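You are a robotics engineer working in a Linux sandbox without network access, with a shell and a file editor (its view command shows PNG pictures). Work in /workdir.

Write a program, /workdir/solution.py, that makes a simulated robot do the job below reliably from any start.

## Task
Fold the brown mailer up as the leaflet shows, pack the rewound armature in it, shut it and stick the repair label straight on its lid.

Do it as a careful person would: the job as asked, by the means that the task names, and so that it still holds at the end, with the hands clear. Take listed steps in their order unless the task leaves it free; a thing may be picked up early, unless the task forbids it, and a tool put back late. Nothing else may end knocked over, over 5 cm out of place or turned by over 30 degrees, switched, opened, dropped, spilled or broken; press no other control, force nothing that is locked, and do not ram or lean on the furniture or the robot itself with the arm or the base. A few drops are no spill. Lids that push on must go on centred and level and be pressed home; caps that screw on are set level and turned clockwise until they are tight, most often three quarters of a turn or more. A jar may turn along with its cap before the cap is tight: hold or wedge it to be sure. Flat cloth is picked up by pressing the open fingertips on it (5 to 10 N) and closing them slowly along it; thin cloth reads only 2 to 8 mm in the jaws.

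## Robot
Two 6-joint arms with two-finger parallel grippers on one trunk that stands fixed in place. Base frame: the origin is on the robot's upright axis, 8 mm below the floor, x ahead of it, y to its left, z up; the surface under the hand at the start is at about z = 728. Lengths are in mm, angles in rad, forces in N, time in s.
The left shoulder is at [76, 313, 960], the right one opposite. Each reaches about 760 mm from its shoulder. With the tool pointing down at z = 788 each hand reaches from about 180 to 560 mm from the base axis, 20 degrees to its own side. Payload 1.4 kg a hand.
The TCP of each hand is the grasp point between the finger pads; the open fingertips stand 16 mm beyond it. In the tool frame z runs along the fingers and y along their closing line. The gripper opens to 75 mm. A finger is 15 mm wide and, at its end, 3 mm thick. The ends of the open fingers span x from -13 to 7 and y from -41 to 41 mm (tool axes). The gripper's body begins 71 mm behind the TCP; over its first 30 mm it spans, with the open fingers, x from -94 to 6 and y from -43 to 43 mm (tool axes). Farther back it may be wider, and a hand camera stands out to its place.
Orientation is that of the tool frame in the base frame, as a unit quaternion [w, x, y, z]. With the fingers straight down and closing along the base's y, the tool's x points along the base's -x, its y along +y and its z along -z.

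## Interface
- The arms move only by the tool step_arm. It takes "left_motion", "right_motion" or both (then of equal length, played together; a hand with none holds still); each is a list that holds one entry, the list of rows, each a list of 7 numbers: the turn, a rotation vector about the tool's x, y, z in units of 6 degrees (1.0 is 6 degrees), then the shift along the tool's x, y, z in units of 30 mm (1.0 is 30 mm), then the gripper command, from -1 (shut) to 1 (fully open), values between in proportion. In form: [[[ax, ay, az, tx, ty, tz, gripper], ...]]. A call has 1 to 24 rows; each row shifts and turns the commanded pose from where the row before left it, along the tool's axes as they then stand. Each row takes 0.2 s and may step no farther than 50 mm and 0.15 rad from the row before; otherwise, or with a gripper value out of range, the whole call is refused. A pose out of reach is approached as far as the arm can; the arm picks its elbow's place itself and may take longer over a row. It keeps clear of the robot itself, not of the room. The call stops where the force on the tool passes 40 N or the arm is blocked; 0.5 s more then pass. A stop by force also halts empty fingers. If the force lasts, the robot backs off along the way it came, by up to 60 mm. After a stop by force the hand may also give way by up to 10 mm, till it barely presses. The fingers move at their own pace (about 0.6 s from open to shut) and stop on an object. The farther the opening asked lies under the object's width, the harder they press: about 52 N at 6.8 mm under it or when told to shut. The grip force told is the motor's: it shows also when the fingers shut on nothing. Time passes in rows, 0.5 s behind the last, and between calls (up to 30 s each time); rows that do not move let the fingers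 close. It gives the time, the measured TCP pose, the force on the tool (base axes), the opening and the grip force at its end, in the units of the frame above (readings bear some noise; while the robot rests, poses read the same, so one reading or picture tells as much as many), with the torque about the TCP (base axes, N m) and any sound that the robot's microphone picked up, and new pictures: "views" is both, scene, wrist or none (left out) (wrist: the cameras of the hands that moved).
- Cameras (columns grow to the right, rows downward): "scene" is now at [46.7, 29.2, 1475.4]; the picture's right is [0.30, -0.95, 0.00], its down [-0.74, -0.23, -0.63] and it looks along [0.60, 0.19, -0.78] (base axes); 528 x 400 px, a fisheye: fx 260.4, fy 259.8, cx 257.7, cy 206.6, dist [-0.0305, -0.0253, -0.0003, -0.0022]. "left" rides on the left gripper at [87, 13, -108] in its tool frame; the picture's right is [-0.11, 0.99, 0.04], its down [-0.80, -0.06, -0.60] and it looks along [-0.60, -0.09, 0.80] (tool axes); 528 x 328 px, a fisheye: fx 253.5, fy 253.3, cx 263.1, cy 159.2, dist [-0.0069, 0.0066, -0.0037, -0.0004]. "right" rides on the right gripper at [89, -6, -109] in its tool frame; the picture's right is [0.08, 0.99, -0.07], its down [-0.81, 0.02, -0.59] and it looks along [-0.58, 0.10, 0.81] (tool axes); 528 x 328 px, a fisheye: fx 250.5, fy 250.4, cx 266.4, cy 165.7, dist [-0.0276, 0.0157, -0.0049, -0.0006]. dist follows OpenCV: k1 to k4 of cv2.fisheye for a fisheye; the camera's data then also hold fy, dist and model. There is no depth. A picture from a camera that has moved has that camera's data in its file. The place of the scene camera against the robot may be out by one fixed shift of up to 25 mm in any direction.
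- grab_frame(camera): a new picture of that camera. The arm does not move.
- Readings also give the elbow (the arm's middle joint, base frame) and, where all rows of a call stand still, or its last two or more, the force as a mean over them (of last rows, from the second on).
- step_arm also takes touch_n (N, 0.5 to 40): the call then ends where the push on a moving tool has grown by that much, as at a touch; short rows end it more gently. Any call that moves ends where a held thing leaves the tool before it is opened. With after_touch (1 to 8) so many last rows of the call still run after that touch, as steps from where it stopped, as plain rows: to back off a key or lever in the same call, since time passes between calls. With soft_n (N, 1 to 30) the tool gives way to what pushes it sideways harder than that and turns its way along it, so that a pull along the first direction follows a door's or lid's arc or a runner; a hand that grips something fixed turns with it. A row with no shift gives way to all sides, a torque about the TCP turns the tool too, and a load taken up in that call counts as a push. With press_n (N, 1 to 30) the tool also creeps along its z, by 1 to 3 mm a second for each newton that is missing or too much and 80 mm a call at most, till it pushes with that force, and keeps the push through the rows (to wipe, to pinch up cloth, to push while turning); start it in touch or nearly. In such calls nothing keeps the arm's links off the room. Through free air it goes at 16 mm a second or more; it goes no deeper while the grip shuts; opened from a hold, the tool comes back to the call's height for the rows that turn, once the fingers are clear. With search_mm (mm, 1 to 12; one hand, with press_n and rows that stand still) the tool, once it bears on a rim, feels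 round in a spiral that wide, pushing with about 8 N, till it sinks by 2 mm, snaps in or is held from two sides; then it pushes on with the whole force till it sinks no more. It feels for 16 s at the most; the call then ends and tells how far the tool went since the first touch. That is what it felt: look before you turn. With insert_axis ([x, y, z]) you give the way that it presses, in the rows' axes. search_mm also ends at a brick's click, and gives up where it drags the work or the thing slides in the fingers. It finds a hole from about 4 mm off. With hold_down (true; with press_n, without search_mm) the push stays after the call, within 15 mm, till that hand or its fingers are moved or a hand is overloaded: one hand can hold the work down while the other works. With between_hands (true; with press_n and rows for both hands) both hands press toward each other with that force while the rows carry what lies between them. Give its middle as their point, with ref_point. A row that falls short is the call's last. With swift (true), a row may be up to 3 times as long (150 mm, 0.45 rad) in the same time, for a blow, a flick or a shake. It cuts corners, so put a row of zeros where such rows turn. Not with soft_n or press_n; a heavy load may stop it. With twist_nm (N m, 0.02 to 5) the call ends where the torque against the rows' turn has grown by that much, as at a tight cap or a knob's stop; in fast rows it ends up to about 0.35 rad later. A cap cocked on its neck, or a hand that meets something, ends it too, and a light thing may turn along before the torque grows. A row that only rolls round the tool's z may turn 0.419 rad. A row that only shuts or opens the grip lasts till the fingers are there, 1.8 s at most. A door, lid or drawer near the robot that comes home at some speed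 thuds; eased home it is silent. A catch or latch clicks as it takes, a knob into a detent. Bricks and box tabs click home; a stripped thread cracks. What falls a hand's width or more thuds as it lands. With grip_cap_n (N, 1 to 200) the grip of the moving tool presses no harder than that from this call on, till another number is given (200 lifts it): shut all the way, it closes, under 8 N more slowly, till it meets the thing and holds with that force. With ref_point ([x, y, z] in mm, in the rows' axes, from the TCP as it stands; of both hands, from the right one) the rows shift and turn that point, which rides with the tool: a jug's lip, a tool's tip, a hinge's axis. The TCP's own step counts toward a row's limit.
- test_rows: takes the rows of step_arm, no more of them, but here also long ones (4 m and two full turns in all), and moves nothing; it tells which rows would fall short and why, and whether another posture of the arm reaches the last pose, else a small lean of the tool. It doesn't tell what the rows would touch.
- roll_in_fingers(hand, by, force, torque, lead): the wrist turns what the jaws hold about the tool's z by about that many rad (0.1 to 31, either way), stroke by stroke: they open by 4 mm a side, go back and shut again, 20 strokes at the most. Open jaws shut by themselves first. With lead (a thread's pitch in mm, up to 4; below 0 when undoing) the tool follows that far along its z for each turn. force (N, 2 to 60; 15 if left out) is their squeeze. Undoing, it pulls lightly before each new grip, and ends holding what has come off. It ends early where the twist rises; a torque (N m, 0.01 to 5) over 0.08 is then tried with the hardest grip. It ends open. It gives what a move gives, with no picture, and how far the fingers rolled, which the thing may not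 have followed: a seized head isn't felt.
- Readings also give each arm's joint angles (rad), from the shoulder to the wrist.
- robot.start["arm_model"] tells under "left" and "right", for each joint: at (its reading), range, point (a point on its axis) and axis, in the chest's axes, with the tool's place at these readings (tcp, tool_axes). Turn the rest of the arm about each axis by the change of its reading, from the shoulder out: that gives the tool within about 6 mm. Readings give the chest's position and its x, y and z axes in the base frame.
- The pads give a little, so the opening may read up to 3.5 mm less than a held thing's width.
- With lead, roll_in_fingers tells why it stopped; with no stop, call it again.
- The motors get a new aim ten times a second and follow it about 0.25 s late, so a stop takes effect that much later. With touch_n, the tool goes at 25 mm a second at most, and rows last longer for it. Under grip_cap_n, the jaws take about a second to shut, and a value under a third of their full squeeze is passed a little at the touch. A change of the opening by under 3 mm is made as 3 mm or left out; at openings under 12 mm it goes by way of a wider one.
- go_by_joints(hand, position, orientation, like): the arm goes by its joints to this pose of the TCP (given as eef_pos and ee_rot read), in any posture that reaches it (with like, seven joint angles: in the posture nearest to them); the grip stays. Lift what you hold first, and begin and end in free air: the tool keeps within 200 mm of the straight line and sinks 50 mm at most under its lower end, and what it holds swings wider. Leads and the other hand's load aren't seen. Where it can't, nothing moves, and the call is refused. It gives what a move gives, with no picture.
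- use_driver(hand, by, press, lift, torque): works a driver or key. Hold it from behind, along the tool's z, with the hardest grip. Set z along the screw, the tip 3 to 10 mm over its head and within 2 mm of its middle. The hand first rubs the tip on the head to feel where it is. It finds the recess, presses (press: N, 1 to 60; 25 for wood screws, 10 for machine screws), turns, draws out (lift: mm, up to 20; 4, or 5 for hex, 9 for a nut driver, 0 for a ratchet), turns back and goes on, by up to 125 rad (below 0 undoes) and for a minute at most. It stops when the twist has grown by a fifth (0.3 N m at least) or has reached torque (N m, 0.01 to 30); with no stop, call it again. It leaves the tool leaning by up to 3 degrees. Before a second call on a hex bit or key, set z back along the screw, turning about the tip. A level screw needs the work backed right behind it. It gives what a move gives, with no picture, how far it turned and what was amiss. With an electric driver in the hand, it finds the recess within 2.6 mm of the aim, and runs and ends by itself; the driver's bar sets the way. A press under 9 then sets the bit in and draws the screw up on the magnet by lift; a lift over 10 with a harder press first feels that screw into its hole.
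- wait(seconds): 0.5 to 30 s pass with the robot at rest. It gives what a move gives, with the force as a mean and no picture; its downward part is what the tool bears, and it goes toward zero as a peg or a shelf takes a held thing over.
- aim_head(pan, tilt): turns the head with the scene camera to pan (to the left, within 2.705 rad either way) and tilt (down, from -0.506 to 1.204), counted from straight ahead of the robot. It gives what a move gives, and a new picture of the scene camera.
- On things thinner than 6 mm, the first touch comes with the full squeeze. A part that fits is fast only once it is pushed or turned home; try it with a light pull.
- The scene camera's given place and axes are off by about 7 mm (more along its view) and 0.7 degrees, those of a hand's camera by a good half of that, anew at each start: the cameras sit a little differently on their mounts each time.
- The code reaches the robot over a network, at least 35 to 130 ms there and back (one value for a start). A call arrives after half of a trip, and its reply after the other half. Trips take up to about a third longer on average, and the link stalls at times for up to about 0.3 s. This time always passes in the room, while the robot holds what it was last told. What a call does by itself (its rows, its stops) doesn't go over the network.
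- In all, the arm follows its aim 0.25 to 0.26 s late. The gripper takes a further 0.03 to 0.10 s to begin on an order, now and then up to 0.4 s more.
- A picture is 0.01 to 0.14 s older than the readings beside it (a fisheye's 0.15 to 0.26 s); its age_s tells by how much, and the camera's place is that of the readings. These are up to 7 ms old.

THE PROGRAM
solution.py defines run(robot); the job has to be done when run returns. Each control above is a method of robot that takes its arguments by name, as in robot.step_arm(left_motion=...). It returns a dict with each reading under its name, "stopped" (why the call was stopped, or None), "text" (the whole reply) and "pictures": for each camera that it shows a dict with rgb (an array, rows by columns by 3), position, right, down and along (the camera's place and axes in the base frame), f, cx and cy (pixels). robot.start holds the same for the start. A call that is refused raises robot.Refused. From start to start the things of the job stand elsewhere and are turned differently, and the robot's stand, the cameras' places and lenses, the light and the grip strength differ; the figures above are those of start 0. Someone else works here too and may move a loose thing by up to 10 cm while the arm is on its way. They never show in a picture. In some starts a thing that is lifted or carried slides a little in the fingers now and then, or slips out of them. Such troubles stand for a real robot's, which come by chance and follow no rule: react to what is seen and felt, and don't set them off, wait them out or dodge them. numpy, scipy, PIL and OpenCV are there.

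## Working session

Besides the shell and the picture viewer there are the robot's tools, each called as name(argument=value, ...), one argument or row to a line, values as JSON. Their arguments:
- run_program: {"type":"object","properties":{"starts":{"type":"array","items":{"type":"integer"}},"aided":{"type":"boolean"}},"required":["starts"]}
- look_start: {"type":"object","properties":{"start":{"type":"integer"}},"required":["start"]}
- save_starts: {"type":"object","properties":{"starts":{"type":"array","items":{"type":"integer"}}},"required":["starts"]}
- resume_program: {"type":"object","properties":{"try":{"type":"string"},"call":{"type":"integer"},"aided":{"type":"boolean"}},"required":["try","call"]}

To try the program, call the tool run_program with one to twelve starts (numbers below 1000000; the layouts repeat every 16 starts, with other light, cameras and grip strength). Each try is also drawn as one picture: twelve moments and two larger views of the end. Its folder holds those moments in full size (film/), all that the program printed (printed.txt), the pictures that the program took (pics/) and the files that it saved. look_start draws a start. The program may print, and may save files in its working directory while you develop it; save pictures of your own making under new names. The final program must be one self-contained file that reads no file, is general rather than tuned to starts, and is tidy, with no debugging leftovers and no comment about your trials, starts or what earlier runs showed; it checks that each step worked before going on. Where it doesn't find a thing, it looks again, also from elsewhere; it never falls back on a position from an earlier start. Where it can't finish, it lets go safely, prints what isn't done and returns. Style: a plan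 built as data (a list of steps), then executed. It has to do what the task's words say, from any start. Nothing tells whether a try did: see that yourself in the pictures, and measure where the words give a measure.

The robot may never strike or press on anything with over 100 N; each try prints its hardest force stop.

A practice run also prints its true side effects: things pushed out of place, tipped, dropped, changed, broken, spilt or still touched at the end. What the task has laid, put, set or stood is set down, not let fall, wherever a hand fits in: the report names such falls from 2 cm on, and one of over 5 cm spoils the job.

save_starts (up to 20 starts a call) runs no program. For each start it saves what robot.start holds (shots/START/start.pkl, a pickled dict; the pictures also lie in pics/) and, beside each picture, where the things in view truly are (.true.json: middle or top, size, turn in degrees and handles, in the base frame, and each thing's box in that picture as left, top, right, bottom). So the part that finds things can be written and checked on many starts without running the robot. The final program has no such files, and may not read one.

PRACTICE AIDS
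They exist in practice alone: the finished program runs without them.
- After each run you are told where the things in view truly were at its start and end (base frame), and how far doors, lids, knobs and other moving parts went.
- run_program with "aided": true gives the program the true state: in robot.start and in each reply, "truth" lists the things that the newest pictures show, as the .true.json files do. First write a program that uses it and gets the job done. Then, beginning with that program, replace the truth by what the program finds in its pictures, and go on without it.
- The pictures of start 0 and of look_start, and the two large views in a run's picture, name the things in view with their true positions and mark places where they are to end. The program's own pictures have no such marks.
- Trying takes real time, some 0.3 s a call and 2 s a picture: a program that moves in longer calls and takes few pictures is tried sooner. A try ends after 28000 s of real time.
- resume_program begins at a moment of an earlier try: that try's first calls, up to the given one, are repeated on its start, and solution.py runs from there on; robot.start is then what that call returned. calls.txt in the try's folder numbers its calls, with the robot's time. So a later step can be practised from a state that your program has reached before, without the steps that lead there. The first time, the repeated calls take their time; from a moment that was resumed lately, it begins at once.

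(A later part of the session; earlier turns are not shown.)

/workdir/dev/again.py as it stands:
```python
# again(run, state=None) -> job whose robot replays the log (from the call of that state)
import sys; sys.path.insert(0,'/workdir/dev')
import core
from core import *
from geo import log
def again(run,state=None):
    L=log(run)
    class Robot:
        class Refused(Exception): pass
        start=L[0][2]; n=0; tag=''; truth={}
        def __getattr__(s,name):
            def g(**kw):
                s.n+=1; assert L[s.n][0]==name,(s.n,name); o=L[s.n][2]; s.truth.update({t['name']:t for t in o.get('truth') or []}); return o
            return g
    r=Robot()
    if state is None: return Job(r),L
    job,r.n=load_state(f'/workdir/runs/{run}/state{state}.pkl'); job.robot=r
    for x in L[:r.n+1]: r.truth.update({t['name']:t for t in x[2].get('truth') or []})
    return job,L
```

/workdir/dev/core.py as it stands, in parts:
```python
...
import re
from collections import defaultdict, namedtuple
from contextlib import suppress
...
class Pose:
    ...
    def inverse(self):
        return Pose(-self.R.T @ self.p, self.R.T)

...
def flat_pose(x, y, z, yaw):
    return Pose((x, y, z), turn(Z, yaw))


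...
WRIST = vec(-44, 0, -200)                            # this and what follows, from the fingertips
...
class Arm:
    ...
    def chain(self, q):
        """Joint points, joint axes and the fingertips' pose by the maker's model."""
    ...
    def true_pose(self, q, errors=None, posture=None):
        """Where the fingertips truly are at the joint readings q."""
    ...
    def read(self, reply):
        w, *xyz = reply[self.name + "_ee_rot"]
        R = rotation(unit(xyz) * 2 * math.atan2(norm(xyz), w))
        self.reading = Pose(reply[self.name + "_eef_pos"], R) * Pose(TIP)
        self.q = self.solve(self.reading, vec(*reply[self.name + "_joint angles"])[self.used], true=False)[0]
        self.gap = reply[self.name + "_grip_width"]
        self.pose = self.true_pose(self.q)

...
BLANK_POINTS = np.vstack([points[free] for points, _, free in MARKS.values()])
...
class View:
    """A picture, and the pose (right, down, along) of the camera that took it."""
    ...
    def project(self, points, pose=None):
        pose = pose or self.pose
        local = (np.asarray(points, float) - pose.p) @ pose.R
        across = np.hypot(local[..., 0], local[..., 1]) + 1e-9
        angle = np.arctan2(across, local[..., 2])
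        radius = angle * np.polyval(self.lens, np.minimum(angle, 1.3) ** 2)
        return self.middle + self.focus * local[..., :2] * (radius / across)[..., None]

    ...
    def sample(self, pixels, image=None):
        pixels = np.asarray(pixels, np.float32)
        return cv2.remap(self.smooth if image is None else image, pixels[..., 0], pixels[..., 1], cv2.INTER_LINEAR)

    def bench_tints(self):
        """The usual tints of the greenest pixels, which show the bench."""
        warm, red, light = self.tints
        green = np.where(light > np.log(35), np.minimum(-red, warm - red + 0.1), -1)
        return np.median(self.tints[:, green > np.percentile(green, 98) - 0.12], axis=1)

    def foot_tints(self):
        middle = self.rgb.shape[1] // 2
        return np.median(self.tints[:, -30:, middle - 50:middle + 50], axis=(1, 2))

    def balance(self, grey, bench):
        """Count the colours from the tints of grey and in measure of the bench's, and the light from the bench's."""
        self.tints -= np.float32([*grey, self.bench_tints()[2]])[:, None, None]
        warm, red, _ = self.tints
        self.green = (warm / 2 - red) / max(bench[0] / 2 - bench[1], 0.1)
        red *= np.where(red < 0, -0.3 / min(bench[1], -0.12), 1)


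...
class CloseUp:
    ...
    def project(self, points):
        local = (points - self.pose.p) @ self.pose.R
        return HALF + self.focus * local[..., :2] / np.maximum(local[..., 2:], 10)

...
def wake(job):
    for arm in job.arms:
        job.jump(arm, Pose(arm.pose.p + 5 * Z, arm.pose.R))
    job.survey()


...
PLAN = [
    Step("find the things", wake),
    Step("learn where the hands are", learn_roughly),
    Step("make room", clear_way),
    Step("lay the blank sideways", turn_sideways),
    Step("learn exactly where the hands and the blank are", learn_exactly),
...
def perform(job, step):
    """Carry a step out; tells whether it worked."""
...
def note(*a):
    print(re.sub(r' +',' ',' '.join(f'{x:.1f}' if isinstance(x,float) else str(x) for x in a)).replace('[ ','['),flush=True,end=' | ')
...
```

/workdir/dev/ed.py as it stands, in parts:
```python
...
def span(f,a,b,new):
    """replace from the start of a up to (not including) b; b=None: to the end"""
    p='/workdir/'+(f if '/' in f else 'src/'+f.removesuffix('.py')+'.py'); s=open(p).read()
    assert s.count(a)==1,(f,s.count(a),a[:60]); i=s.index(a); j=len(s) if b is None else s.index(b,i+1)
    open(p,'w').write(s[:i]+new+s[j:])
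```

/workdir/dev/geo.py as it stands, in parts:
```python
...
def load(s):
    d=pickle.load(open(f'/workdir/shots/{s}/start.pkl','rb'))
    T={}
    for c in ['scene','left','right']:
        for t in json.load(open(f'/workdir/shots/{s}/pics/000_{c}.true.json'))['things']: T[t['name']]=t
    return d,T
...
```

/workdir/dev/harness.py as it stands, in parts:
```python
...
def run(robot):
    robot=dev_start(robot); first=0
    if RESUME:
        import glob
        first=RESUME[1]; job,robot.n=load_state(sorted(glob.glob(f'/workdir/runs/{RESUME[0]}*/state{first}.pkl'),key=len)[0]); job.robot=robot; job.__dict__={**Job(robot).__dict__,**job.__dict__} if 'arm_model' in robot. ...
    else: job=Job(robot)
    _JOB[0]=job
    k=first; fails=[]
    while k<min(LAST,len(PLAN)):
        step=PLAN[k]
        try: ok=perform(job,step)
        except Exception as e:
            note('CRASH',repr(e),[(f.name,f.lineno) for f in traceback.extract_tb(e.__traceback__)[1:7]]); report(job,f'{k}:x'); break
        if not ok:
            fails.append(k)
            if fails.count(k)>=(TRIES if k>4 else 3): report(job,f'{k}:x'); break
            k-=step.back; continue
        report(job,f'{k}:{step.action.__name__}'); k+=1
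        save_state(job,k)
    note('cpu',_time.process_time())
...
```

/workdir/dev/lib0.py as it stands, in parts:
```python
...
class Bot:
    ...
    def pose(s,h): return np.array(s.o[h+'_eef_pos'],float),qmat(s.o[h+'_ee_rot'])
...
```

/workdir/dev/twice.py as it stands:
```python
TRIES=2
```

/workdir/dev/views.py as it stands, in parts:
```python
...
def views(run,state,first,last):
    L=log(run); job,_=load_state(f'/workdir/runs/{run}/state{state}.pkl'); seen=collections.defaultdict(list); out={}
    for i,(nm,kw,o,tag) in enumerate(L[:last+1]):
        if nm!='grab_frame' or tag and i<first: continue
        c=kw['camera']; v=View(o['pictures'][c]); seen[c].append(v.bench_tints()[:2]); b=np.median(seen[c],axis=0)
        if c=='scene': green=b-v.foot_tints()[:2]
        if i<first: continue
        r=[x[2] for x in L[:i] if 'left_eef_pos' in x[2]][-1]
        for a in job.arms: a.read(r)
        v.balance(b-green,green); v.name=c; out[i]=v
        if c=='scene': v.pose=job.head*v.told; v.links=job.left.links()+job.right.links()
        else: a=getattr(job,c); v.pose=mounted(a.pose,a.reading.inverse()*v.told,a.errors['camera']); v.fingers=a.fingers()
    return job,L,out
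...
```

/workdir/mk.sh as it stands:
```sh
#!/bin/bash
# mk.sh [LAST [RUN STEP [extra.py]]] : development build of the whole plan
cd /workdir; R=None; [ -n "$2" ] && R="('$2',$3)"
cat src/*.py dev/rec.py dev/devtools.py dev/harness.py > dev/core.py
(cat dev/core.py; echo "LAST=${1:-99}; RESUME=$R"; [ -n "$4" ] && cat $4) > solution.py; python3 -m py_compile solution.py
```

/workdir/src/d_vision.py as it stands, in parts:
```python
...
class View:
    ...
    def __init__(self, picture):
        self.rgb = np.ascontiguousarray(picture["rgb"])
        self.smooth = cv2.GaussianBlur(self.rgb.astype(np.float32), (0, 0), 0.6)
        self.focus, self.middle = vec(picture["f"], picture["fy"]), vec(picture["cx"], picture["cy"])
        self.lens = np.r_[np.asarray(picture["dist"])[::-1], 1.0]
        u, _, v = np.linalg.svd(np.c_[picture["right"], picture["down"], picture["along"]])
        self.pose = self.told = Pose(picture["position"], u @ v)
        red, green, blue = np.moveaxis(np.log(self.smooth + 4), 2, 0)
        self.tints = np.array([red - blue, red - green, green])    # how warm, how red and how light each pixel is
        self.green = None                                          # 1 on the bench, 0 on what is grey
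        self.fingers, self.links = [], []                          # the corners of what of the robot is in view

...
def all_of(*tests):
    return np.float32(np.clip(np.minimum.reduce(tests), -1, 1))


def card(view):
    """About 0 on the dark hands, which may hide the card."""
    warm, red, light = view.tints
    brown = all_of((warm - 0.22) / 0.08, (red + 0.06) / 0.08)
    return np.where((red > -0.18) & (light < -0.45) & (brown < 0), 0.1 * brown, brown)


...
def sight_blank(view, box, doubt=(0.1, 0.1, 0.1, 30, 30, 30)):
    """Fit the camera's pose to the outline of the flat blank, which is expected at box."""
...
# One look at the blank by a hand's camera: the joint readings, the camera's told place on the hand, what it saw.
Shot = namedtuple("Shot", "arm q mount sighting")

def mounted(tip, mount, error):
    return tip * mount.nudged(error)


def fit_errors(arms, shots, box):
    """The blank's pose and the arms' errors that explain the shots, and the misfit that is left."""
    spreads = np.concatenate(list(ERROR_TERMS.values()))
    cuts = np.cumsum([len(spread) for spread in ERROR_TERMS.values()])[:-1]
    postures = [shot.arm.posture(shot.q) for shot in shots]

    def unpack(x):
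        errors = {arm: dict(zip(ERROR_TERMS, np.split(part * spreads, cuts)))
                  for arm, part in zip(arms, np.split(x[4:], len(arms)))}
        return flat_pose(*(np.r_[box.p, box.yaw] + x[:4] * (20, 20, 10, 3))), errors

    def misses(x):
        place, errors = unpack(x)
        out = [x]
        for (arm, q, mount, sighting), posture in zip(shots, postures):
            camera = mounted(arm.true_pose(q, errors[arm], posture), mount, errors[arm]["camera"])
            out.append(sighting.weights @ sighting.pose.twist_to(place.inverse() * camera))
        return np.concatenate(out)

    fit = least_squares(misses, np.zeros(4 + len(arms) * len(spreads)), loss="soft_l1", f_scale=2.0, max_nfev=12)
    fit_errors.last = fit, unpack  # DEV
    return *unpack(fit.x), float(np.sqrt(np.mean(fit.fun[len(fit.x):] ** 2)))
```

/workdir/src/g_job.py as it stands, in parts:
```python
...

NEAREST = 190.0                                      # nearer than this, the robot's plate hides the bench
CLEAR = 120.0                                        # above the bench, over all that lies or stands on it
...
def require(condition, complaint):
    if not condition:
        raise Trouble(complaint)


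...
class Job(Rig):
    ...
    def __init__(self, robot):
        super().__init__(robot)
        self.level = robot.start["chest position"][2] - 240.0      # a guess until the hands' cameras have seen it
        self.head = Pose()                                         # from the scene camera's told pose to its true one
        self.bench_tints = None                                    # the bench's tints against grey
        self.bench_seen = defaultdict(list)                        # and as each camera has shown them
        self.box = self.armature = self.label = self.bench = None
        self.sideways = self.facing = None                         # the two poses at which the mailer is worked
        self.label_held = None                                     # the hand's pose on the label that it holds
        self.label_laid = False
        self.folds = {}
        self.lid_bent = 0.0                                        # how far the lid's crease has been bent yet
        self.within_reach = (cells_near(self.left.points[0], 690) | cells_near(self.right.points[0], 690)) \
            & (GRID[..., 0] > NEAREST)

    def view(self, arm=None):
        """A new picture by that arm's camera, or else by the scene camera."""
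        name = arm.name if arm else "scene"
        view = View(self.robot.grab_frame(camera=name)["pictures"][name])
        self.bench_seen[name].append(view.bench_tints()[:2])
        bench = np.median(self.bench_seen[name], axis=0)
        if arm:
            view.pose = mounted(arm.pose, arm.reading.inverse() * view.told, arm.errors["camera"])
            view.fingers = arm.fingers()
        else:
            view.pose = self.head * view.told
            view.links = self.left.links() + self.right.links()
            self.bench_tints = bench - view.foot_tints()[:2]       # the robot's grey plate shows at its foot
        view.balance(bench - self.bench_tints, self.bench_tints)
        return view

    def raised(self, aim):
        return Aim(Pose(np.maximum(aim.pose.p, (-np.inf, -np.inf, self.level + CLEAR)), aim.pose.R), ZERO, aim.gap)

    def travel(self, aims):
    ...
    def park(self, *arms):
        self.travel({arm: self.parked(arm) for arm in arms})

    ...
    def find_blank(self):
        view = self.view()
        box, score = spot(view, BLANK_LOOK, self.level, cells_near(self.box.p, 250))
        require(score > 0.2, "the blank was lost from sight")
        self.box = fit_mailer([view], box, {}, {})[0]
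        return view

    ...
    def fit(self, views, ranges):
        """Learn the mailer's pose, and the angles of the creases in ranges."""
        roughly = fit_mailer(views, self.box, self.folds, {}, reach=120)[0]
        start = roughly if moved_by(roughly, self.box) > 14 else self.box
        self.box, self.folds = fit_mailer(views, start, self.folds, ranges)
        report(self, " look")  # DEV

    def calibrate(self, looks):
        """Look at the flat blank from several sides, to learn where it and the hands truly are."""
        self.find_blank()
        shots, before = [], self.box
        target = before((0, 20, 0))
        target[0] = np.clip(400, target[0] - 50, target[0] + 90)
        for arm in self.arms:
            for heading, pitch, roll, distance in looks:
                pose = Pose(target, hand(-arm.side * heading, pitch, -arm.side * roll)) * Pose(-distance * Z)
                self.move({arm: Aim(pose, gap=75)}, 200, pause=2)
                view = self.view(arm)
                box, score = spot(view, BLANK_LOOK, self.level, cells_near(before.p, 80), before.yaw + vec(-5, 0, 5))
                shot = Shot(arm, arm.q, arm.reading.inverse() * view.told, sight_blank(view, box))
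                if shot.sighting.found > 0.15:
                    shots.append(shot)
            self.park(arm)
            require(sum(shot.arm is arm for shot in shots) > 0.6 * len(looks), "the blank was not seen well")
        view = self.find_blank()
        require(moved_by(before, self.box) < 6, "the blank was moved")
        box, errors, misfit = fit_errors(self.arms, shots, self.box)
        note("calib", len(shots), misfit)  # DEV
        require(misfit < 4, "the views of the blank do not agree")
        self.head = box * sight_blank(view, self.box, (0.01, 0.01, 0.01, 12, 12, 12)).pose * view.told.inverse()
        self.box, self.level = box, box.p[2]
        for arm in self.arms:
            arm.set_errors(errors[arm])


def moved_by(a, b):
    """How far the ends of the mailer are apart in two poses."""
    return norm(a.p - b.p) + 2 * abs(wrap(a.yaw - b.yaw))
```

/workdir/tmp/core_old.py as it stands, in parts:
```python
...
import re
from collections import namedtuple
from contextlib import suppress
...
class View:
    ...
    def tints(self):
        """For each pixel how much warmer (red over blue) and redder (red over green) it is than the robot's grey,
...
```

View /workdir/tmp/a.png

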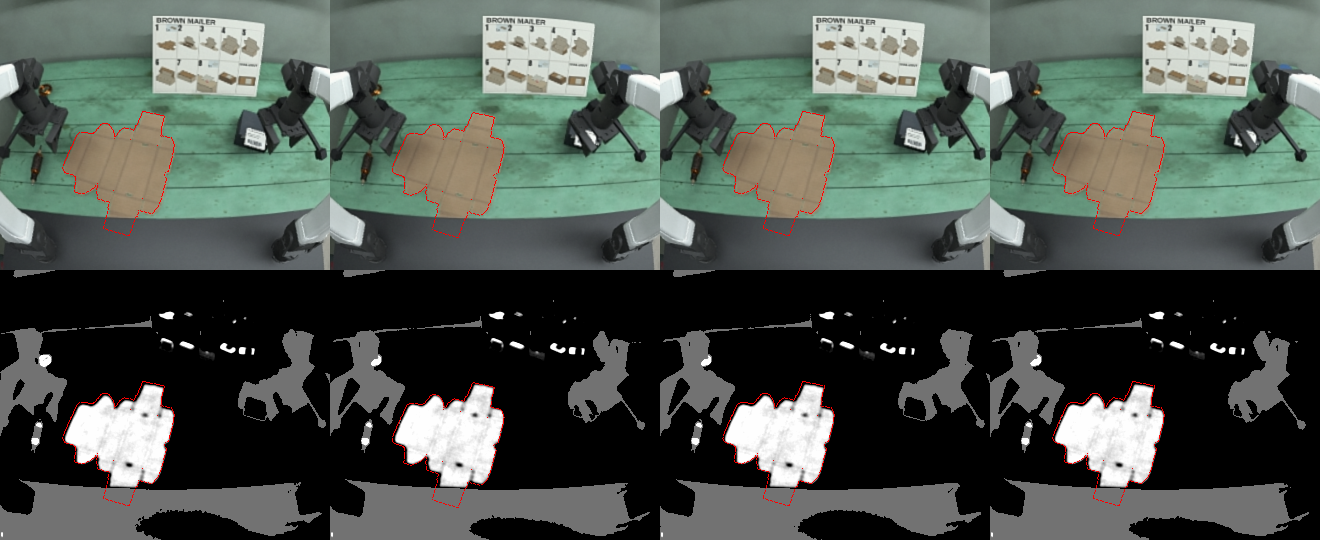

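save_starts(
  starts=[100,101,102,103,104,105,106,107,108,109,110,111,112,113,114,115,116,117,118,119],
)

```text
shots/100: start.pkl, pics/000_scene.true.json, pics/000_right.true.json, pics/000_left.true.json
shots/101: start.pkl, pics/000_scene.true.json, pics/000_right.true.json, pics/000_left.true.json
shots/102: start.pkl, pics/000_scene.true.json, pics/000_right.true.json, pics/000_left.true.json
shots/103: start.pkl, pics/000_scene.true.json, pics/000_right.true.json, pics/000_left.true.json
shots/104: start.pkl, pics/000_scene.true.json, pics/000_right.true.json, pics/000_left.true.json
shots/105: start.pkl, pics/000_scene.true.json, pics/000_right.true.json, pics/000_left.true.json
shots/106: start.pkl, pics/000_scene.true.json, pics/000_right.true.json, pics/000_left.true.json
shots/107: start.pkl, pics/000_scene.true.json, pics/000_right.true.json, pics/000_left.true.json
shots/108: start.pkl, pics/000_scene.true.json, pics/000_right.true.json, pics/000_left.true.json
shots/109: start.pkl, pics/000_scene.true.json, pics/000_right.true.json, pics/000_left.true.json
shots/110: start.pkl, pics/000_scene.true.json, pics/000_right.true.json, pics/000_left.true.json
shots/111: start.pkl, pics/000_scene.true.json, pics/000_right.true.json, pics/000_left.true.json
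shots/112: start.pkl, pics/000_scene.true.json, pics/000_right.true.json, pics/000_left.true.json
shots/113: start.pkl, pics/000_scene.true.json, pics/000_right.true.json, pics/000_left.true.json
shots/114: start.pkl, pics/000_scene.true.json, pics/000_right.true.json, pics/000_left.true.json
shots/115: start.pkl, pics/000_scene.true.json, pics/000_right.true.json, pics/000_left.true.json
shots/116: start.pkl, pics/000_scene.true.json, pics/000_right.true.json, pics/000_left.true.json
shots/117: start.pkl, pics/000_scene.true.json, pics/000_right.true.json, pics/000_left.true.json
shots/118: start.pkl, pics/000_scene.true.json, pics/000_right.true.json, pics/000_left.true.json
shots/119: start.pkl, pics/000_scene.true.json, pics/000_right.true.json, pics/000_left.true.json
```

```bash
cd /workdir && cat dev/evspot.py | head -30; grep -n "def load" -A8 dev/geo.py
```

```text
import sys,time; sys.path.insert(0,'/workdir/dev')
from core import *
import geo
REG=(cells_near(vec(60,300),690)|cells_near(vec(60,-300),690))&(GRID[...,0]>190); O=[]; S=[]; ims=[]
for n,p,T,st,rd in pickle.load(open('tmp/labset.pkl','rb')):
    v=View(p); arms=[Arm(a,st) for a in('left','right')]; [a.read(rd) for a in arms]; v.links=arms[0].links()+arms[1].links(); o=[]; bad=False
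    for k,look,dy in (('brown mailer',BLANK_LOOK,0),('rewound armature',ARMATURE_LOOK,0),('repair label',LABEL_LOOK,90)):
        q,sc=spot(v,look,720,REG); ok=k in T and norm(q.p[:2]-T[k]['centre'][:2])<50 and abs(wrap(q.yaw-T[k]['yaw']-dy,180 if 'arm' in k else 360))<15
        o+=[f'{100*sc:.0f}'+('' if ok else 'X' if k in T else '?')]; bad|=(sc<(.75 if dy else .65 if 'arm' in k else .3)) if ok else sc>.4
    if bad: O.append(f"{n}:"+' '.join(o))
    if n in('101_start5:8','101_start5:11','s14','s4'):
        im=v.rgb[...,::-1].copy(); [cv2.polylines(im,[cv2.convexHull(np.int32(v.project(c)))],1,(0,0,255)) for c in v.links]; ims.append(im)
print(' | '.join(O)); cv2.imwrite('tmp/a.png',np.hstack(ims[1:]))
2:def load(s):
3-    d=pickle.load(open(f'/workdir/shots/{s}/start.pkl','rb'))
4-    T={}
5-    for c in ['scene','left','right']:
6-        for t in json.load(open(f'/workdir/shots/{s}/pics/000_{c}.true.json'))['things']: T[t['name']]=t
7-    return d,T
8-def project(p,P):
9-    P=np.asarray(P,float)-p['position']
10-    x,y,z=P@p['right'],P@p['down'],P@p['along']
```

save_starts(
  starts=[120,121,122,123,124,125,126,127,128,129,130,131,132,133,134,135,136,137,138,36],
)

```text
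shots/120: start.pkl, pics/000_scene.true.json, pics/000_right.true.json, pics/000_left.true.json
shots/121: start.pkl, pics/000_scene.true.json, pics/000_right.true.json, pics/000_left.true.json
shots/122: start.pkl, pics/000_scene.true.json, pics/000_right.true.json, pics/000_left.true.json
shots/123: start.pkl, pics/000_scene.true.json, pics/000_right.true.json, pics/000_left.true.json
shots/124: start.pkl, pics/000_scene.true.json, pics/000_right.true.json, pics/000_left.true.json
shots/125: start.pkl, pics/000_scene.true.json, pics/000_right.true.json, pics/000_left.true.json
shots/126: start.pkl, pics/000_scene.true.json, pics/000_right.true.json, pics/000_left.true.json
shots/127: start.pkl, pics/000_scene.true.json, pics/000_right.true.json, pics/000_left.true.json
shots/128: start.pkl, pics/000_scene.true.json, pics/000_right.true.json, pics/000_left.true.json
shots/129: start.pkl, pics/000_scene.true.json, pics/000_right.true.json, pics/000_left.true.json
shots/130: start.pkl, pics/000_scene.true.json, pics/000_right.true.json, pics/000_left.true.json
shots/131: start.pkl, pics/000_scene.true.json, pics/000_right.true.json, pics/000_left.true.json
shots/132: start.pkl, pics/000_scene.true.json, pics/000_right.true.json, pics/000_left.true.json
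shots/133: start.pkl, pics/000_scene.true.json, pics/000_right.true.json, pics/000_left.true.json
shots/134: start.pkl, pics/000_scene.true.json, pics/000_right.true.json, pics/000_left.true.json
shots/135: start.pkl, pics/000_scene.true.json, pics/000_right.true.json, pics/000_left.true.json
shots/136: start.pkl, pics/000_scene.true.json, pics/000_right.true.json, pics/000_left.true.json
shots/137: start.pkl, pics/000_scene.true.json, pics/000_right.true.json, pics/000_left.true.json
shots/138: start.pkl, pics/000_scene.true.json, pics/000_right.true.json, pics/000_left.true.json
shots/36: start.pkl, pics/000_scene.true.json, pics/000_right.true.json, pics/000_left.true.json
```

```bash
cd /workdir && cat > tmp/a.py <<'E'
import sys,os; sys.path.insert(0,'/workdir/dev')
from core import *
from geo import load
R=[]
P=np.array([[(x,y,1.5) for x in range(-80,81,8)] for y in range(-90,230,8)])
for s in sorted(map(int,os.listdir('shots'))):
    d,T=load(s); m=T.get('brown mailer')
    if not m: continue
    b=flat_pose(*m['centre'],m['yaw']); row=[s]
    for c in ('scene','left','right'):
        v=View(d['pictures'][c]); bt=v.bench_tints()[:2]
        if c=='scene': green=bt-v.foot_tints()[:2]; row+=list(green)
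        v.balance(bt-green,green); px=v.project(b(P)); ok=(px>5).all(2)&(px<np.array(v.rgb.shape[1::-1])-5).all(2)
        t=np.array([v.sample(px,np.float32(k))[ok] for k in v.tints]); 
        t=t[:,(t[2]>-.6)&(t[0]>.12)]
        row+=list(np.median(t,axis=1)) if t.shape[1]>80 else [np.nan]*3
    R.append(row)
R=np.array(R); np.set_printoptions(precision=2)
print('start benchW benchR | scene w r l | left | right'); print(R[np.argsort(np.nanmin(R[:,[3,6,9]],axis=1))][:8]); print(np.nanpercentile(R,(0,5,25,50,75,95,100),axis=0),len(R))
print(np.nanstd(R[:,6]-R[:,3]),np.nanmean(R[:,6]-R[:,3]),np.nanstd(R[:,9]-R[:,3]),np.nanmean(R[:,9]-R[:,3]))
E
python3 tmp/a.py
```

```text
start benchW benchR | scene w r l | left | right
[[ 22.    -0.2   -0.26   0.34   0.13   0.19   0.14  -0.01   0.21   0.33   0.12   0.12]
 [127.    -0.1   -0.23   0.29   0.13   0.28   0.27   0.14   0.28   0.24   0.12   0.19]
 [  5.    -0.21  -0.4    0.41   0.18   0.07   0.25   0.08   0.14   0.32   0.12  -0.04]
 [136.    -0.15  -0.26   0.37   0.14   0.05   0.35   0.13   0.08   0.29   0.12   0.04]
 [115.    -0.18  -0.29   0.33   0.16  -0.03   0.3    0.11   0.04   0.38   0.17  -0.08]
 [110.    -0.04  -0.29   0.38   0.13   0.1    0.33   0.13   0.1    0.3    0.11  -0.  ]
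 [ 24.    -0.03  -0.29   0.33   0.12  -0.08   0.31   0.13  -0.03   0.33   0.12  -0.13]
 [  4.     0.    -0.22   0.41   0.16  -0.02   0.31   0.1    0.02   0.41   0.13  -0.11]]
[[  0.    -0.21  -0.4    0.29   0.12  -0.26   0.14  -0.01  -0.4    0.24   0.04  -0.21]
 [  3.55  -0.18  -0.37   0.35   0.13  -0.06   0.31   0.09  -0.05   0.32   0.1   -0.13]
 [ 17.75  -0.12  -0.3    0.39   0.14   0.03   0.35   0.12   0.06   0.39   0.12  -0.05]
 [102.5   -0.07  -0.27   0.41   0.15   0.09   0.41   0.15   0.13   0.41   0.15   0.03]
 [120.25  -0.    -0.24   0.45   0.18   0.17   0.44   0.17   0.2    0.45   0.17   0.09]
 [134.45   0.05  -0.2    0.5    0.2    0.23   0.49   0.21   0.27   0.51   0.21   0.18]
 [138.     0.09  -0.06   0.56   0.22   0.35   0.59   0.33   0.3    0.63   0.37   0.26]] 72
0.06308185805428952 -0.02213634881708357 0.05995621972471913 -0.006096433020300335
```

```bash
cd /workdir && cat > tmp/e.py <<'E'
import sys; sys.path.insert(0,'dev'); from ed import *
sub('d_vision','''        self.fingers, self.links = [], []   ''','''        self.brown = None                                          # how warm the card is
        self.fingers, self.links = [], []   ''')
sub('d_vision','brown = all_of((warm - 0.22) / 0.08, (red + 0.06) / 0.08)','brown = all_of((warm / view.brown - 0.54) / 0.2, (red + 0.06) / 0.08)')
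sub('d_vision','''Shot = namedtuple("Shot", "arm q mount sighting")''','''Shot = namedtuple("Shot", "arm q mount view sighting")''')
sub('d_vision','''def fit_errors(''','''def sighted_again(shot, box, errors):
    """The shot with the outline sought from where the arm's errors put the camera, if more of it is found so."""
    shot.view.pose = mounted(shot.arm.true_pose(shot.q, errors), shot.mount, errors["camera"])
    return shot._replace(sighting=max(shot.sighting, sight_blank(shot.view, box), key=lambda seen: seen.found))


def fit_errors(''')
sub('d_vision','for (arm, q, mount, sighting), posture','for (arm, q, mount, _, sighting), posture')
sub('g_job','''        self.box = self.armature =''','''        self.card_seen = defaultdict(lambda: [0.36])               # the card's warmth as each camera has shown it
        self.box = self.armature =''')
sub('g_job','''        view.balance(bench - self.bench_tints, self.bench_tints)
''','''        view.balance(bench - self.bench_tints, self.bench_tints)
        if self.box and not self.folds:
            warm = view.sample(view.project(self.box([0.6 * BLANK_POINTS[::8]])), view.tints[0])
            self.card_seen[name].extend(warm[warm > 0.12])
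        view.brown = np.median(self.card_seen[name])
''')
span('g_job','                shot = Shot(arm, arm.q','        note("calib"','''                shots.append(Shot(arm, arm.q, arm.reading.inverse() * view.told, view, sight_blank(view, box)))
            self.park(arm)
        view = self.find_blank()
        require(moved_by(before, self.box) < 8, "the blank was moved")
        box, errors, _ = fit_errors(self.arms, [shot for shot in shots if shot.sighting.found > 0.3], self.box)
        shots = [sighted_again(shot, box, errors[shot.arm]) for shot in shots]
        shots = [shot for shot in shots if shot.sighting.found > 0.15]
        require(all(sum(shot.arm is arm for shot in shots) > 0.6 * len(looks) for arm in self.arms),
                "the blank was not seen well")
        box, errors, misfit = fit_errors(self.arms, shots, self.box)
''')
E
python3 tmp/e.py; sed -i "s/{'bench_seen':defaultdict(list),/{'card_seen':{c:[.41] for c in('scene','left','right')},'bench_seen':defaultdict(list),/" dev/harness.py
sed -i 's/self.card_seen = defaultdict(lambda: \[0.36\])              /self.card_seen = {name: [0.36] for name in CAMERAS}       /; s/self.bench_seen = defaultdict(list)                       /self.bench_seen = {name: [] for name in CAMERAS}          /' src/g_job.py
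python3 - <<'E'
import sys; sys.path.insert(0,'/workdir/dev'); from ed import *
sub('g_job','NEAREST = 190.0 ','CAMERAS = ("scene", "left", "right")\nNEAREST = 190.0 ')
sub('a_base','from collections import defaultdict, namedtuple','from collections import namedtuple')
E
sed -i '2a from collections import defaultdict' dev/harness.py
sed -i "s/v.balance(b-green,green); v.name=c/v.balance(b-green,green); v.brown=np.median(getattr(job,'card_seen',{}).get(c,[.41])); v.name=c/" dev/views.py
sed -i "s/job.robot=r$/job.robot=r; job.__dict__={**Job(r).__dict__,**job.__dict__}/" dev/again.py
./mk.sh 99 "" "" dev/twice.py; sed -n '/def calibrate/,$p' src/g_job.py
cat > tmp/a.py <<'E'
import sys,os; sys.path.insert(0,'/workdir/dev')
from again import *
_fe=core.fit_errors
def fe(arms,shots,box):
    r=_fe(arms,shots,box); fit,_=core.fit_errors.last; n=len(fit.x); print(f'[{len(shots)} f{np.mean([s.sighting.found for s in shots]):.2f} worst {np.sqrt((fit.fun[n:].reshape(-1,6)**2).mean(1)).max():.1f}]',end=' '); return r
core.fit_errors=fe
_m=core.moved_by
def m(a,b): r=_m(a,b); print(f'mv{r:.1f}',end=' '); return r
core.moved_by=m
for run in sys.argv[1:]:
    print(run,end=' ')
    job,L=again(run); wake(job); perform(job,PLAN[1]); cs,bs=job.card_seen,job.bench_seen
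    if os.path.exists(f'runs/{run}/state4.pkl'):
        job,L=again(run,4); job.card_seen,job.bench_seen=cs,bs; perform(job,PLAN[4])
    print([round(float(np.median(v)),2) for v in cs.values()])
E
(python3 tmp/a.py 111_start45 111_start36 111_start35 108_start32 > tmp/o1.txt 2>&1 & python3 tmp/a.py 111_start37 111_start38 111_start39 107_start15 > tmp/o2.txt 2>&1; wait); cat tmp/o1.txt tmp/o2.txt
```

```text
    def calibrate(self, looks):
        """Look at the flat blank from several sides, to learn where it and the hands truly are."""
        self.find_blank()
        shots, before = [], self.box
        target = before((0, 20, 0))
        target[0] = np.clip(400, target[0] - 50, target[0] + 90)
        for arm in self.arms:
            for heading, pitch, roll, distance in looks:
                pose = Pose(target, hand(-arm.side * heading, pitch, -arm.side * roll)) * Pose(-distance * Z)
                self.move({arm: Aim(pose, gap=75)}, 200, pause=2)
                view = self.view(arm)
                box, score = spot(view, BLANK_LOOK, self.level, cells_near(before.p, 80), before.yaw + vec(-5, 0, 5))
                shots.append(Shot(arm, arm.q, arm.reading.inverse() * view.told, view, sight_blank(view, box)))
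            self.park(arm)
        view = self.find_blank()
        require(moved_by(before, self.box) < 8, "the blank was moved")
        box, errors, _ = fit_errors(self.arms, [shot for shot in shots if shot.sighting.found > 0.3], self.box)
        shots = [sighted_again(shot, box, errors[shot.arm]) for shot in shots]
        shots = [shot for shot in shots if shot.sighting.found > 0.15]
        require(all(sum(shot.arm is arm for shot in shots) > 0.6 * len(looks) for arm in self.arms),
                "the blank was not seen well")
        box, errors, misfit = fit_errors(self.arms, shots, self.box)
        note("calib", len(shots), misfit)  # DEV
        require(misfit < 4, "the views of the blank do not agree")
        self.head = box * sight_blank(view, self.box, (0.01, 0.01, 0.01, 12, 12, 12)).pose * view.told.inverse()
        self.box, self.level = box, box.p[2]
        for arm in self.arms:
            arm.set_errors(errors[arm])


def moved_by(a, b):
    """How far the ends of the mailer are apart in two poses."""
    return norm(a.p - b.p) + 2 * abs(wrap(a.yaw - b.yaw))


111_start45 search [0.95, 0.93, 0.98] | mv0.2 [7 f0.66 worst 0.6] [8 f0.65 worst 0.8] calib 8 0.5 | [0.51, 0.48, 0.45]
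111_start36 search [0.77, 0.85, 0.94] | mv0.5 [8 f0.68 worst 1.0] [8 f0.68 worst 1.0] calib 8 0.7 | mv0.4 [24 f0.53 worst 1.9] [24 f0.53 worst 2.0] calib 24 1.0 | [0.3, 0.26, 0.32]
111_start35 search [0.81, 0.91, 0.99] | mv0.2 [8 f0.53 worst 1.5] [8 f0.53 worst 1.5] calib 8 1.1 | mv0.3 [24 f0.55 worst 2.1] [24 f0.55 worst 2.1] calib 24 1.0 | [0.4, 0.29, 0.29]
108_start32 search [0.71, 0.78, 0.97] | mv0.2 [8 f0.51 worst 1.5] [8 f0.51 worst 1.5] calib 8 0.8 | mv0.1 [24 f0.53 worst 2.2] [24 f0.53 worst 2.2] calib 24 1.1 | [0.35, 0.42, 0.37]
111_start37 search [0.62, 0.95, 0.92] | mv0.1 [8 f0.37 worst 1.6] [8 f0.37 worst 1.6] calib 8 1.1 | mv0.4 [24 f0.53 worst 2.0] [24 f0.53 worst 2.0] calib 24 1.2 | [0.41, 0.29, 0.31]
111_start38 search [0.9, 0.87, 0.85] | mv0.2 [8 f0.60 worst 2.7] [8 f0.60 worst 2.7] calib 8 1.6 | mv1.0 [24 f0.47 worst 3.3] [24 f0.47 worst 3.3] calib 24 1.3 | [0.47, 0.47, 0.45]
111_start39 search [0.89, 0.7, 0.95] | mv1.5 [8 f0.59 worst 1.0] [8 f0.59 worst 1.0] calib 8 0.6 | mv0.2 [24 f0.53 worst 2.4] [24 f0.53 worst 2.4] calib 24 1.2 | [0.39, 0.43, 0.36]
107_start15 search [0.91, 0.88, 0.96] | mv1.1 [8 f0.72 worst 0.9] [8 f0.72 worst 0.9] calib 8 0.7 | mv0.2 [24 f0.48 worst 3.5] [24 f0.48 worst 3.5] calib 24 1.3 | [0.44, 0.39, 0.47]
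```

```bash
cd /workdir && cat dev/meet.py; tail -n 6 runs/111_start38/out.txt | cut -c1-900; grep -n "" runs/111_start38/calls.txt | sed -n '585,630p' | cut -c1-110
```

```text
import sys,glob; sys.path.insert(0,'/workdir/dev')
from core import *
from geo import log
np.set_printoptions(precision=0)
def parts(a):
    P,A,tip=a.chain(a.q); z=tip.R[:,2]; foot=P[5]+z*((P[4]-P[5])@z); ax=unit(P[4]-foot); l=lambda u,v:np.linspace(u,v,12)
    return {'upper':l(P[1],P[2]),'fore':l(P[2],P[3]),'link':l(P[3],foot),'motor':l(foot,foot+70*ax),'hand':l(foot,tip((-44,0,-100))),'fing':l(tip((-44,0,-100)),tip.p),'cam':l(tip((40,0,-130)),tip((100,0,-135)))}
for r in sys.argv[1:]:
    L=log(r); job,n=load_state(f'/workdir/runs/{r}/state18.pkl'); off=int(open(f'/workdir/runs/{r}/calls.txt').read().strip().split('\n')[-1].split()[0])-(len(L)-1); ok={}
    for i in range(n-off,len(L)):
        if L[i][0]!='step_arm': continue
        for a in job.arms: a.read(L[i][2])
        D={(p[:4]+'-'+q[:4]):int(np.linalg.norm(u[:,None]-v,axis=2).min()) for p,u in parts(job.left).items() for q,v in parts(job.right).items()}
        if 'meet' in L[i][2]['text']: print(r,i+off,'MEET',*sorted(D.items(),key=lambda k:k[1])[:4])
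        else:
            for k,v in D.items(): ok[k]=min(ok.get(k,999),v)
    print(r,'ok',*sorted(ok.items(),key=lambda k:k[1])[:9])
label [645.7 -91.6 792.9] -17.6 0.79 0.99 | lab.err [3.1 -1.4 -0. ] -1.0 tilt 0 | pinch [11, -93, -90, -93, -102, 23, 26, 28, -101, -113] | 50 [395. 50. 717.4] -72.0 |  look tuck=88(77) | label [645.5 -91.6 792.8] -17.6 0.79 0.99 | lab.err [3.3 -1.3 0.1] -1.0 tilt 0 | peel [-0.1 -25.1 47.5] 0.0 | behind -0.0 | feeder [682.0, -104.0, 749.0] [659.0, -83.0, 864.0] 33 | #590 17:take_label (376, 54, -75) | 
 look err -1,2,-0 tuck=90(77) | STOPPED rightow 1 (row 1: the arm would meet the other arm; short by 18.0 mm and 0.035 rad) [(2077, 'lay_label'), (2056, 'align_label')] | lay the label on the lid: an arm was stopped on its way
UNR let_go:946l(10, 0, '4') UNR swing:924l(10, 0, '4') #605 17:take_label (376, 54, -75) err -1,2,-0 | 
 look err -1,2,-0 tuck=90(77) | in hand [0.8 6.2 7. ] [2.9 3.3 -0.7] 0.3 | lab.err [-0.6 -6.9 -4.8] -1.1 tilt 23 | lay the label on the lid: the label is not in the hand
UNR let_go:946l(10, 0, '4') UNR swing:924l(10, 0, '4') #626 18:x (376, 54, -75) err -1,2,-0 | 
cpu 99.7 | 
585:585 840.6 s step_arm
586:586 843.6 s step_arm
587:587 845.8 s step_arm
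588:588 845.8 s grab_frame
589:589 845.9 s grab_frame
590:590 846.0 s grab_frame
591:591 848.1 s step_arm
592:592 848.2 s grab_frame
593:593 849.8 s step_arm
594:594 849.8 s grab_frame
595:595 851.8 s step_arm
596:596 851.8 s grab_frame
597:597 855.0 s step_arm
598:598 855.8 s go_by_joints
599:599 856.5 s go_by_joints
600:600 858.5 s step_arm
601:601 861.1 s step_arm
602:602 863.3 s step_arm
603:603 867.3 s step_arm
604:604 868.8 s step_arm
605:605 871.2 s step_arm
606:606 873.4 s step_arm
607:607 873.4 s grab_frame
608:608 875.0 s step_arm
609:609 875.1 s grab_frame
610:610 877.1 s step_arm
611:611 877.1 s grab_frame
612:612 883.3 s step_arm
613:613 884.0 s step_arm
614:614 884.8 s step_arm
615:615 885.6 s step_arm
616:616 886.3 s step_arm
617:617 888.3 s step_arm
618:618 888.3 s grab_frame
619:619 890.3 s step_arm
620:620 890.4 s grab_frame
621:621 892.5 s step_arm
622:622 895.1 s step_arm
623:623 897.1 s step_arm
624:624 901.1 s step_arm
625:625 902.7 s step_arm
626:626 905.1 s step_arm
```

```bash
cd /workdir && python3 dev/meet.py 111_start38 111_start37 111_start39 111_start36 111_start35 && cat > tmp/a.py <<'E'
import sys,os; sys.path.insert(0,'/workdir/dev')
from again import *
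job,L=again('111_start38',18)
print(L[597][2]['text'][:420]); 
for i in (590,595,597,611+1):
    for a in job.arms: a.read(L[i][2]); print(i,a.name,a.pose.p,a.q,'wrist',a.pose(WRIST),'elbow',a.chain(a.q)[0][2])
ims=[L[i][2]['pictures'][L[i][1]['camera']]['rgb'][:328] for i in (592,607,618,620)]
cv2.imwrite('tmp/a.png',np.vstack([np.hstack(ims[:2]),np.hstack(ims[2:])])[...,::-1])
E
python3 tmp/a.py
```

```text
111_start38 ok ('fing-fing', 107) ('fing-hand', 142) ('hand-fing', 156) ('hand-hand', 168) ('fore-moto', 172) ('fing-moto', 179) ('hand-moto', 180) ('uppe-moto', 187) ('fing-cam', 194)
111_start37 ok ('fing-fing', 42) ('hand-fing', 117) ('fing-hand', 145) ('cam-fing', 154) ('fing-cam', 164) ('hand-hand', 168) ('hand-cam', 191) ('link-fing', 195) ('moto-fing', 195)
111_start39 ok ('fing-fing', 38) ('fing-hand', 124) ('hand-fing', 128) ('fing-cam', 128) ('hand-hand', 159) ('hand-cam', 163) ('fing-moto', 165) ('hand-moto', 167) ('cam-fing', 170)
111_start36 ok ('fing-fing', 31) ('hand-fing', 112) ('fing-hand', 134) ('fing-cam', 149) ('cam-fing', 149) ('hand-hand', 159) ('hand-cam', 172) ('cam-cam', 174) ('hand-moto', 185)
111_start35 ok ('fing-fing', 39) ('hand-fing', 114) ('fing-hand', 136) ('uppe-moto', 146) ('fore-moto', 154) ('cam-fing', 154) ('hand-hand', 163) ('fing-cam', 170) ('hand-cam', 190)
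time_s: 855.0
left_eef_pos: [429.5, 94.4, 885.8]
left_ee_rot: [-0.047, 0.715, 0.689, -0.111]
left_force: [5.4, -3.5, 0.6]
left_ft_torque: [-0.03, 0.05, -0.02]
left_grip_width: 74.5
left_grasp_force: 0.0
left_joint angles: [0.525, 0.906, 0.0, 0.899, 1.491, 1.384, -1.096]
left_elbow: [257.1, 186.0, 1123.0]
right_eef_pos: [617.3, -119.2, 883.8]
right_ee_rot: [0.18, -0.566, 0.762, -0.259]
right_force: [-8.2, -6.2, -1.6]
Traceback (most recent call last):
  File "/workdir/tmp/a.py", line 6, in <module>
    for a in job.arms: a.read(L[i][2]); print(i,a.name,a.pose.p,a.q,'wrist',a.pose(WRIST),'elbow',a.chain(a.q)[0][2])
                       ~~~~~~^^^^^^^^^
  File "/workdir/dev/core.py", line 246, in read
    w, *xyz = reply[self.name + "_ee_rot"]
              ~~~~~^^^^^^^^^^^^^^^^^^^^^^^
KeyError: 'left_ee_rot'
```

View /workdir/tmp/a.png

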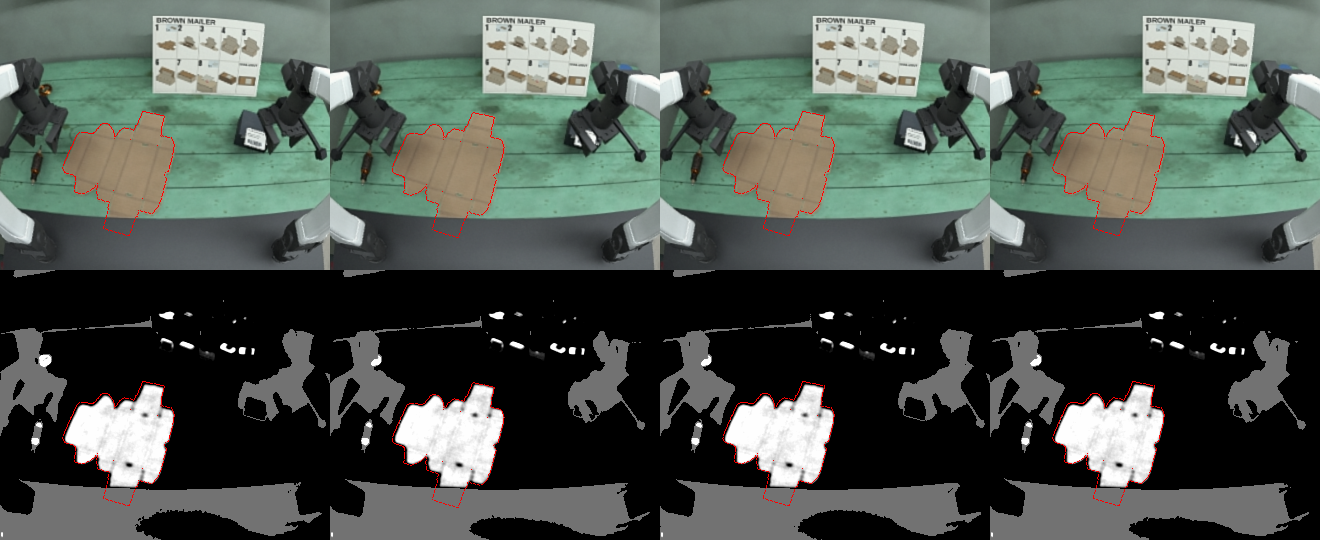

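```bash
cd /workdir && cat > tmp/a.py <<'E'
import sys,os; sys.path.insert(0,'/workdir/dev')
from again import *
job,L=again('111_start38',18)
print(L[597][2]['text'][420:1500]); print(np.array(L[597][1]['right_motion'][0]))
for i in (587,595,597,612):
    for a in job.arms: a.read(L[i][2]); print(i,a.name,a.pose.p,a.q,'wrist',a.pose(WRIST),'elbow',a.chain(a.q)[0][2])
ims=[L[i][2]['pictures'][L[i][1]['camera']]['rgb'][:328] for i in (592,607,618,620)]
cv2.imwrite('tmp/a.png',np.vstack([np.hstack(ims[:2]),np.hstack(ims[2:])])[...,::-1])
E
python3 tmp/a.py
```

```text
right_ft_torque: [0.09, -0.04, 0.05]
right_grip_width: 0.0
right_grasp_force: 54.7
right_joint angles: [0.49, 1.091, 0.0, 0.721, 0.859, 2.021, -0.897]
right_elbow: [283.9, -180.0, 1082.1]
right hand out of reach, approached as far as the arm can: row 1 (row 1: the arm would meet the other arm; short by 18.0 mm and 0.035 rad)
right joints allow a turn about the tool's z of: [2.967, 0.0]
chest position: [0.0, 0.1, 960.2]
chest axes: [[1.0, 0.0, 0.0], [0.0, 1.0, 0.0], [0.0, 0.0, 1.0]]
head pan, tilt: [0.002, 1.049]
[[ 0.1 -0.2 -0.5 -0.2  0.8 -0.5 -1. ]
 [ 0.2 -0.4 -0.4 -0.1  0.8 -0.5 -1. ]
 [ 0.2 -0.4 -0.4 -0.2  0.7 -0.5 -1. ]
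 [ 0.2 -0.4 -0.4 -0.3  0.7 -0.5 -1. ]
 [ 0.3 -0.4 -0.4 -0.3  0.7 -0.5 -1. ]
 [ 0.3 -0.4 -0.4 -0.4  0.6 -0.6 -1. ]
 [ 0.3 -0.4 -0.4 -0.4  0.6 -0.6 -1. ]
 [ 0.3 -0.4 -0.4 -0.5  0.6 -0.6 -1. ]
 [ 0.3 -0.4 -0.4 -0.5  0.5 -0.6 -1. ]
 [ 0.3 -0.4 -0.4 -0.5  0.5 -0.5 -1. ]
 [-0.1  0.  -0.  -0.   0.9  0.7 -1. ]]
587 left [329.8 330.5 892. ] [-0.1  0.2  1.9  1.1  1.6 -0.4] wrist [ 373.6  317.3 1091.6] elbow [ 135.5  304.5 1218.3]
587 right [ 645.5 -119.2  886.9] [ 0.5  1.2  0.6  0.9  2.  -0.9] wrist [ 532.6  -40.8 1038.6] elbow [ 292.4 -178.5 1065.2]
595 left [438.8  88.  874.2] [ 0.5  0.9  0.9  1.5  1.4 -1.1] wrist [ 473.8   63.6 1074.4] elbow [ 257.   185.7 1123.1]
595 right [ 645.6 -119.6  886.9] [ 0.5  1.2  0.6  0.9  2.  -0.9] wrist [ 532.7  -41.1 1038.6] elbow [ 292.4 -178.7 1065.5]
597 left [438.9  88.  874.3] [ 0.5  0.9  0.9  1.5  1.4 -1.1] wrist [ 473.9   63.6 1074.5] elbow [ 257.1  185.7 1123. ]
597 right [ 636.8 -117.2  884.6] [ 0.5  1.1  0.7  0.9  2.  -0.9] wrist [ 523.   -40.  1036.4] elbow [ 283.8 -180.3 1082.8]
612 left [438.2  85.3 877.6] [ 0.5  0.9  0.9  1.5  1.4 -1.1] wrist [ 472.1   61.6 1078.2] elbow [ 255.7  185.  1124. ]
612 right [387.7   2.6 851.2] [ 1.   0.5  2.2 -0.2  2.2 -1. ] wrist [218.2   0.2 966. ] elbow [ 130.4 -179.4 1195.5]
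```

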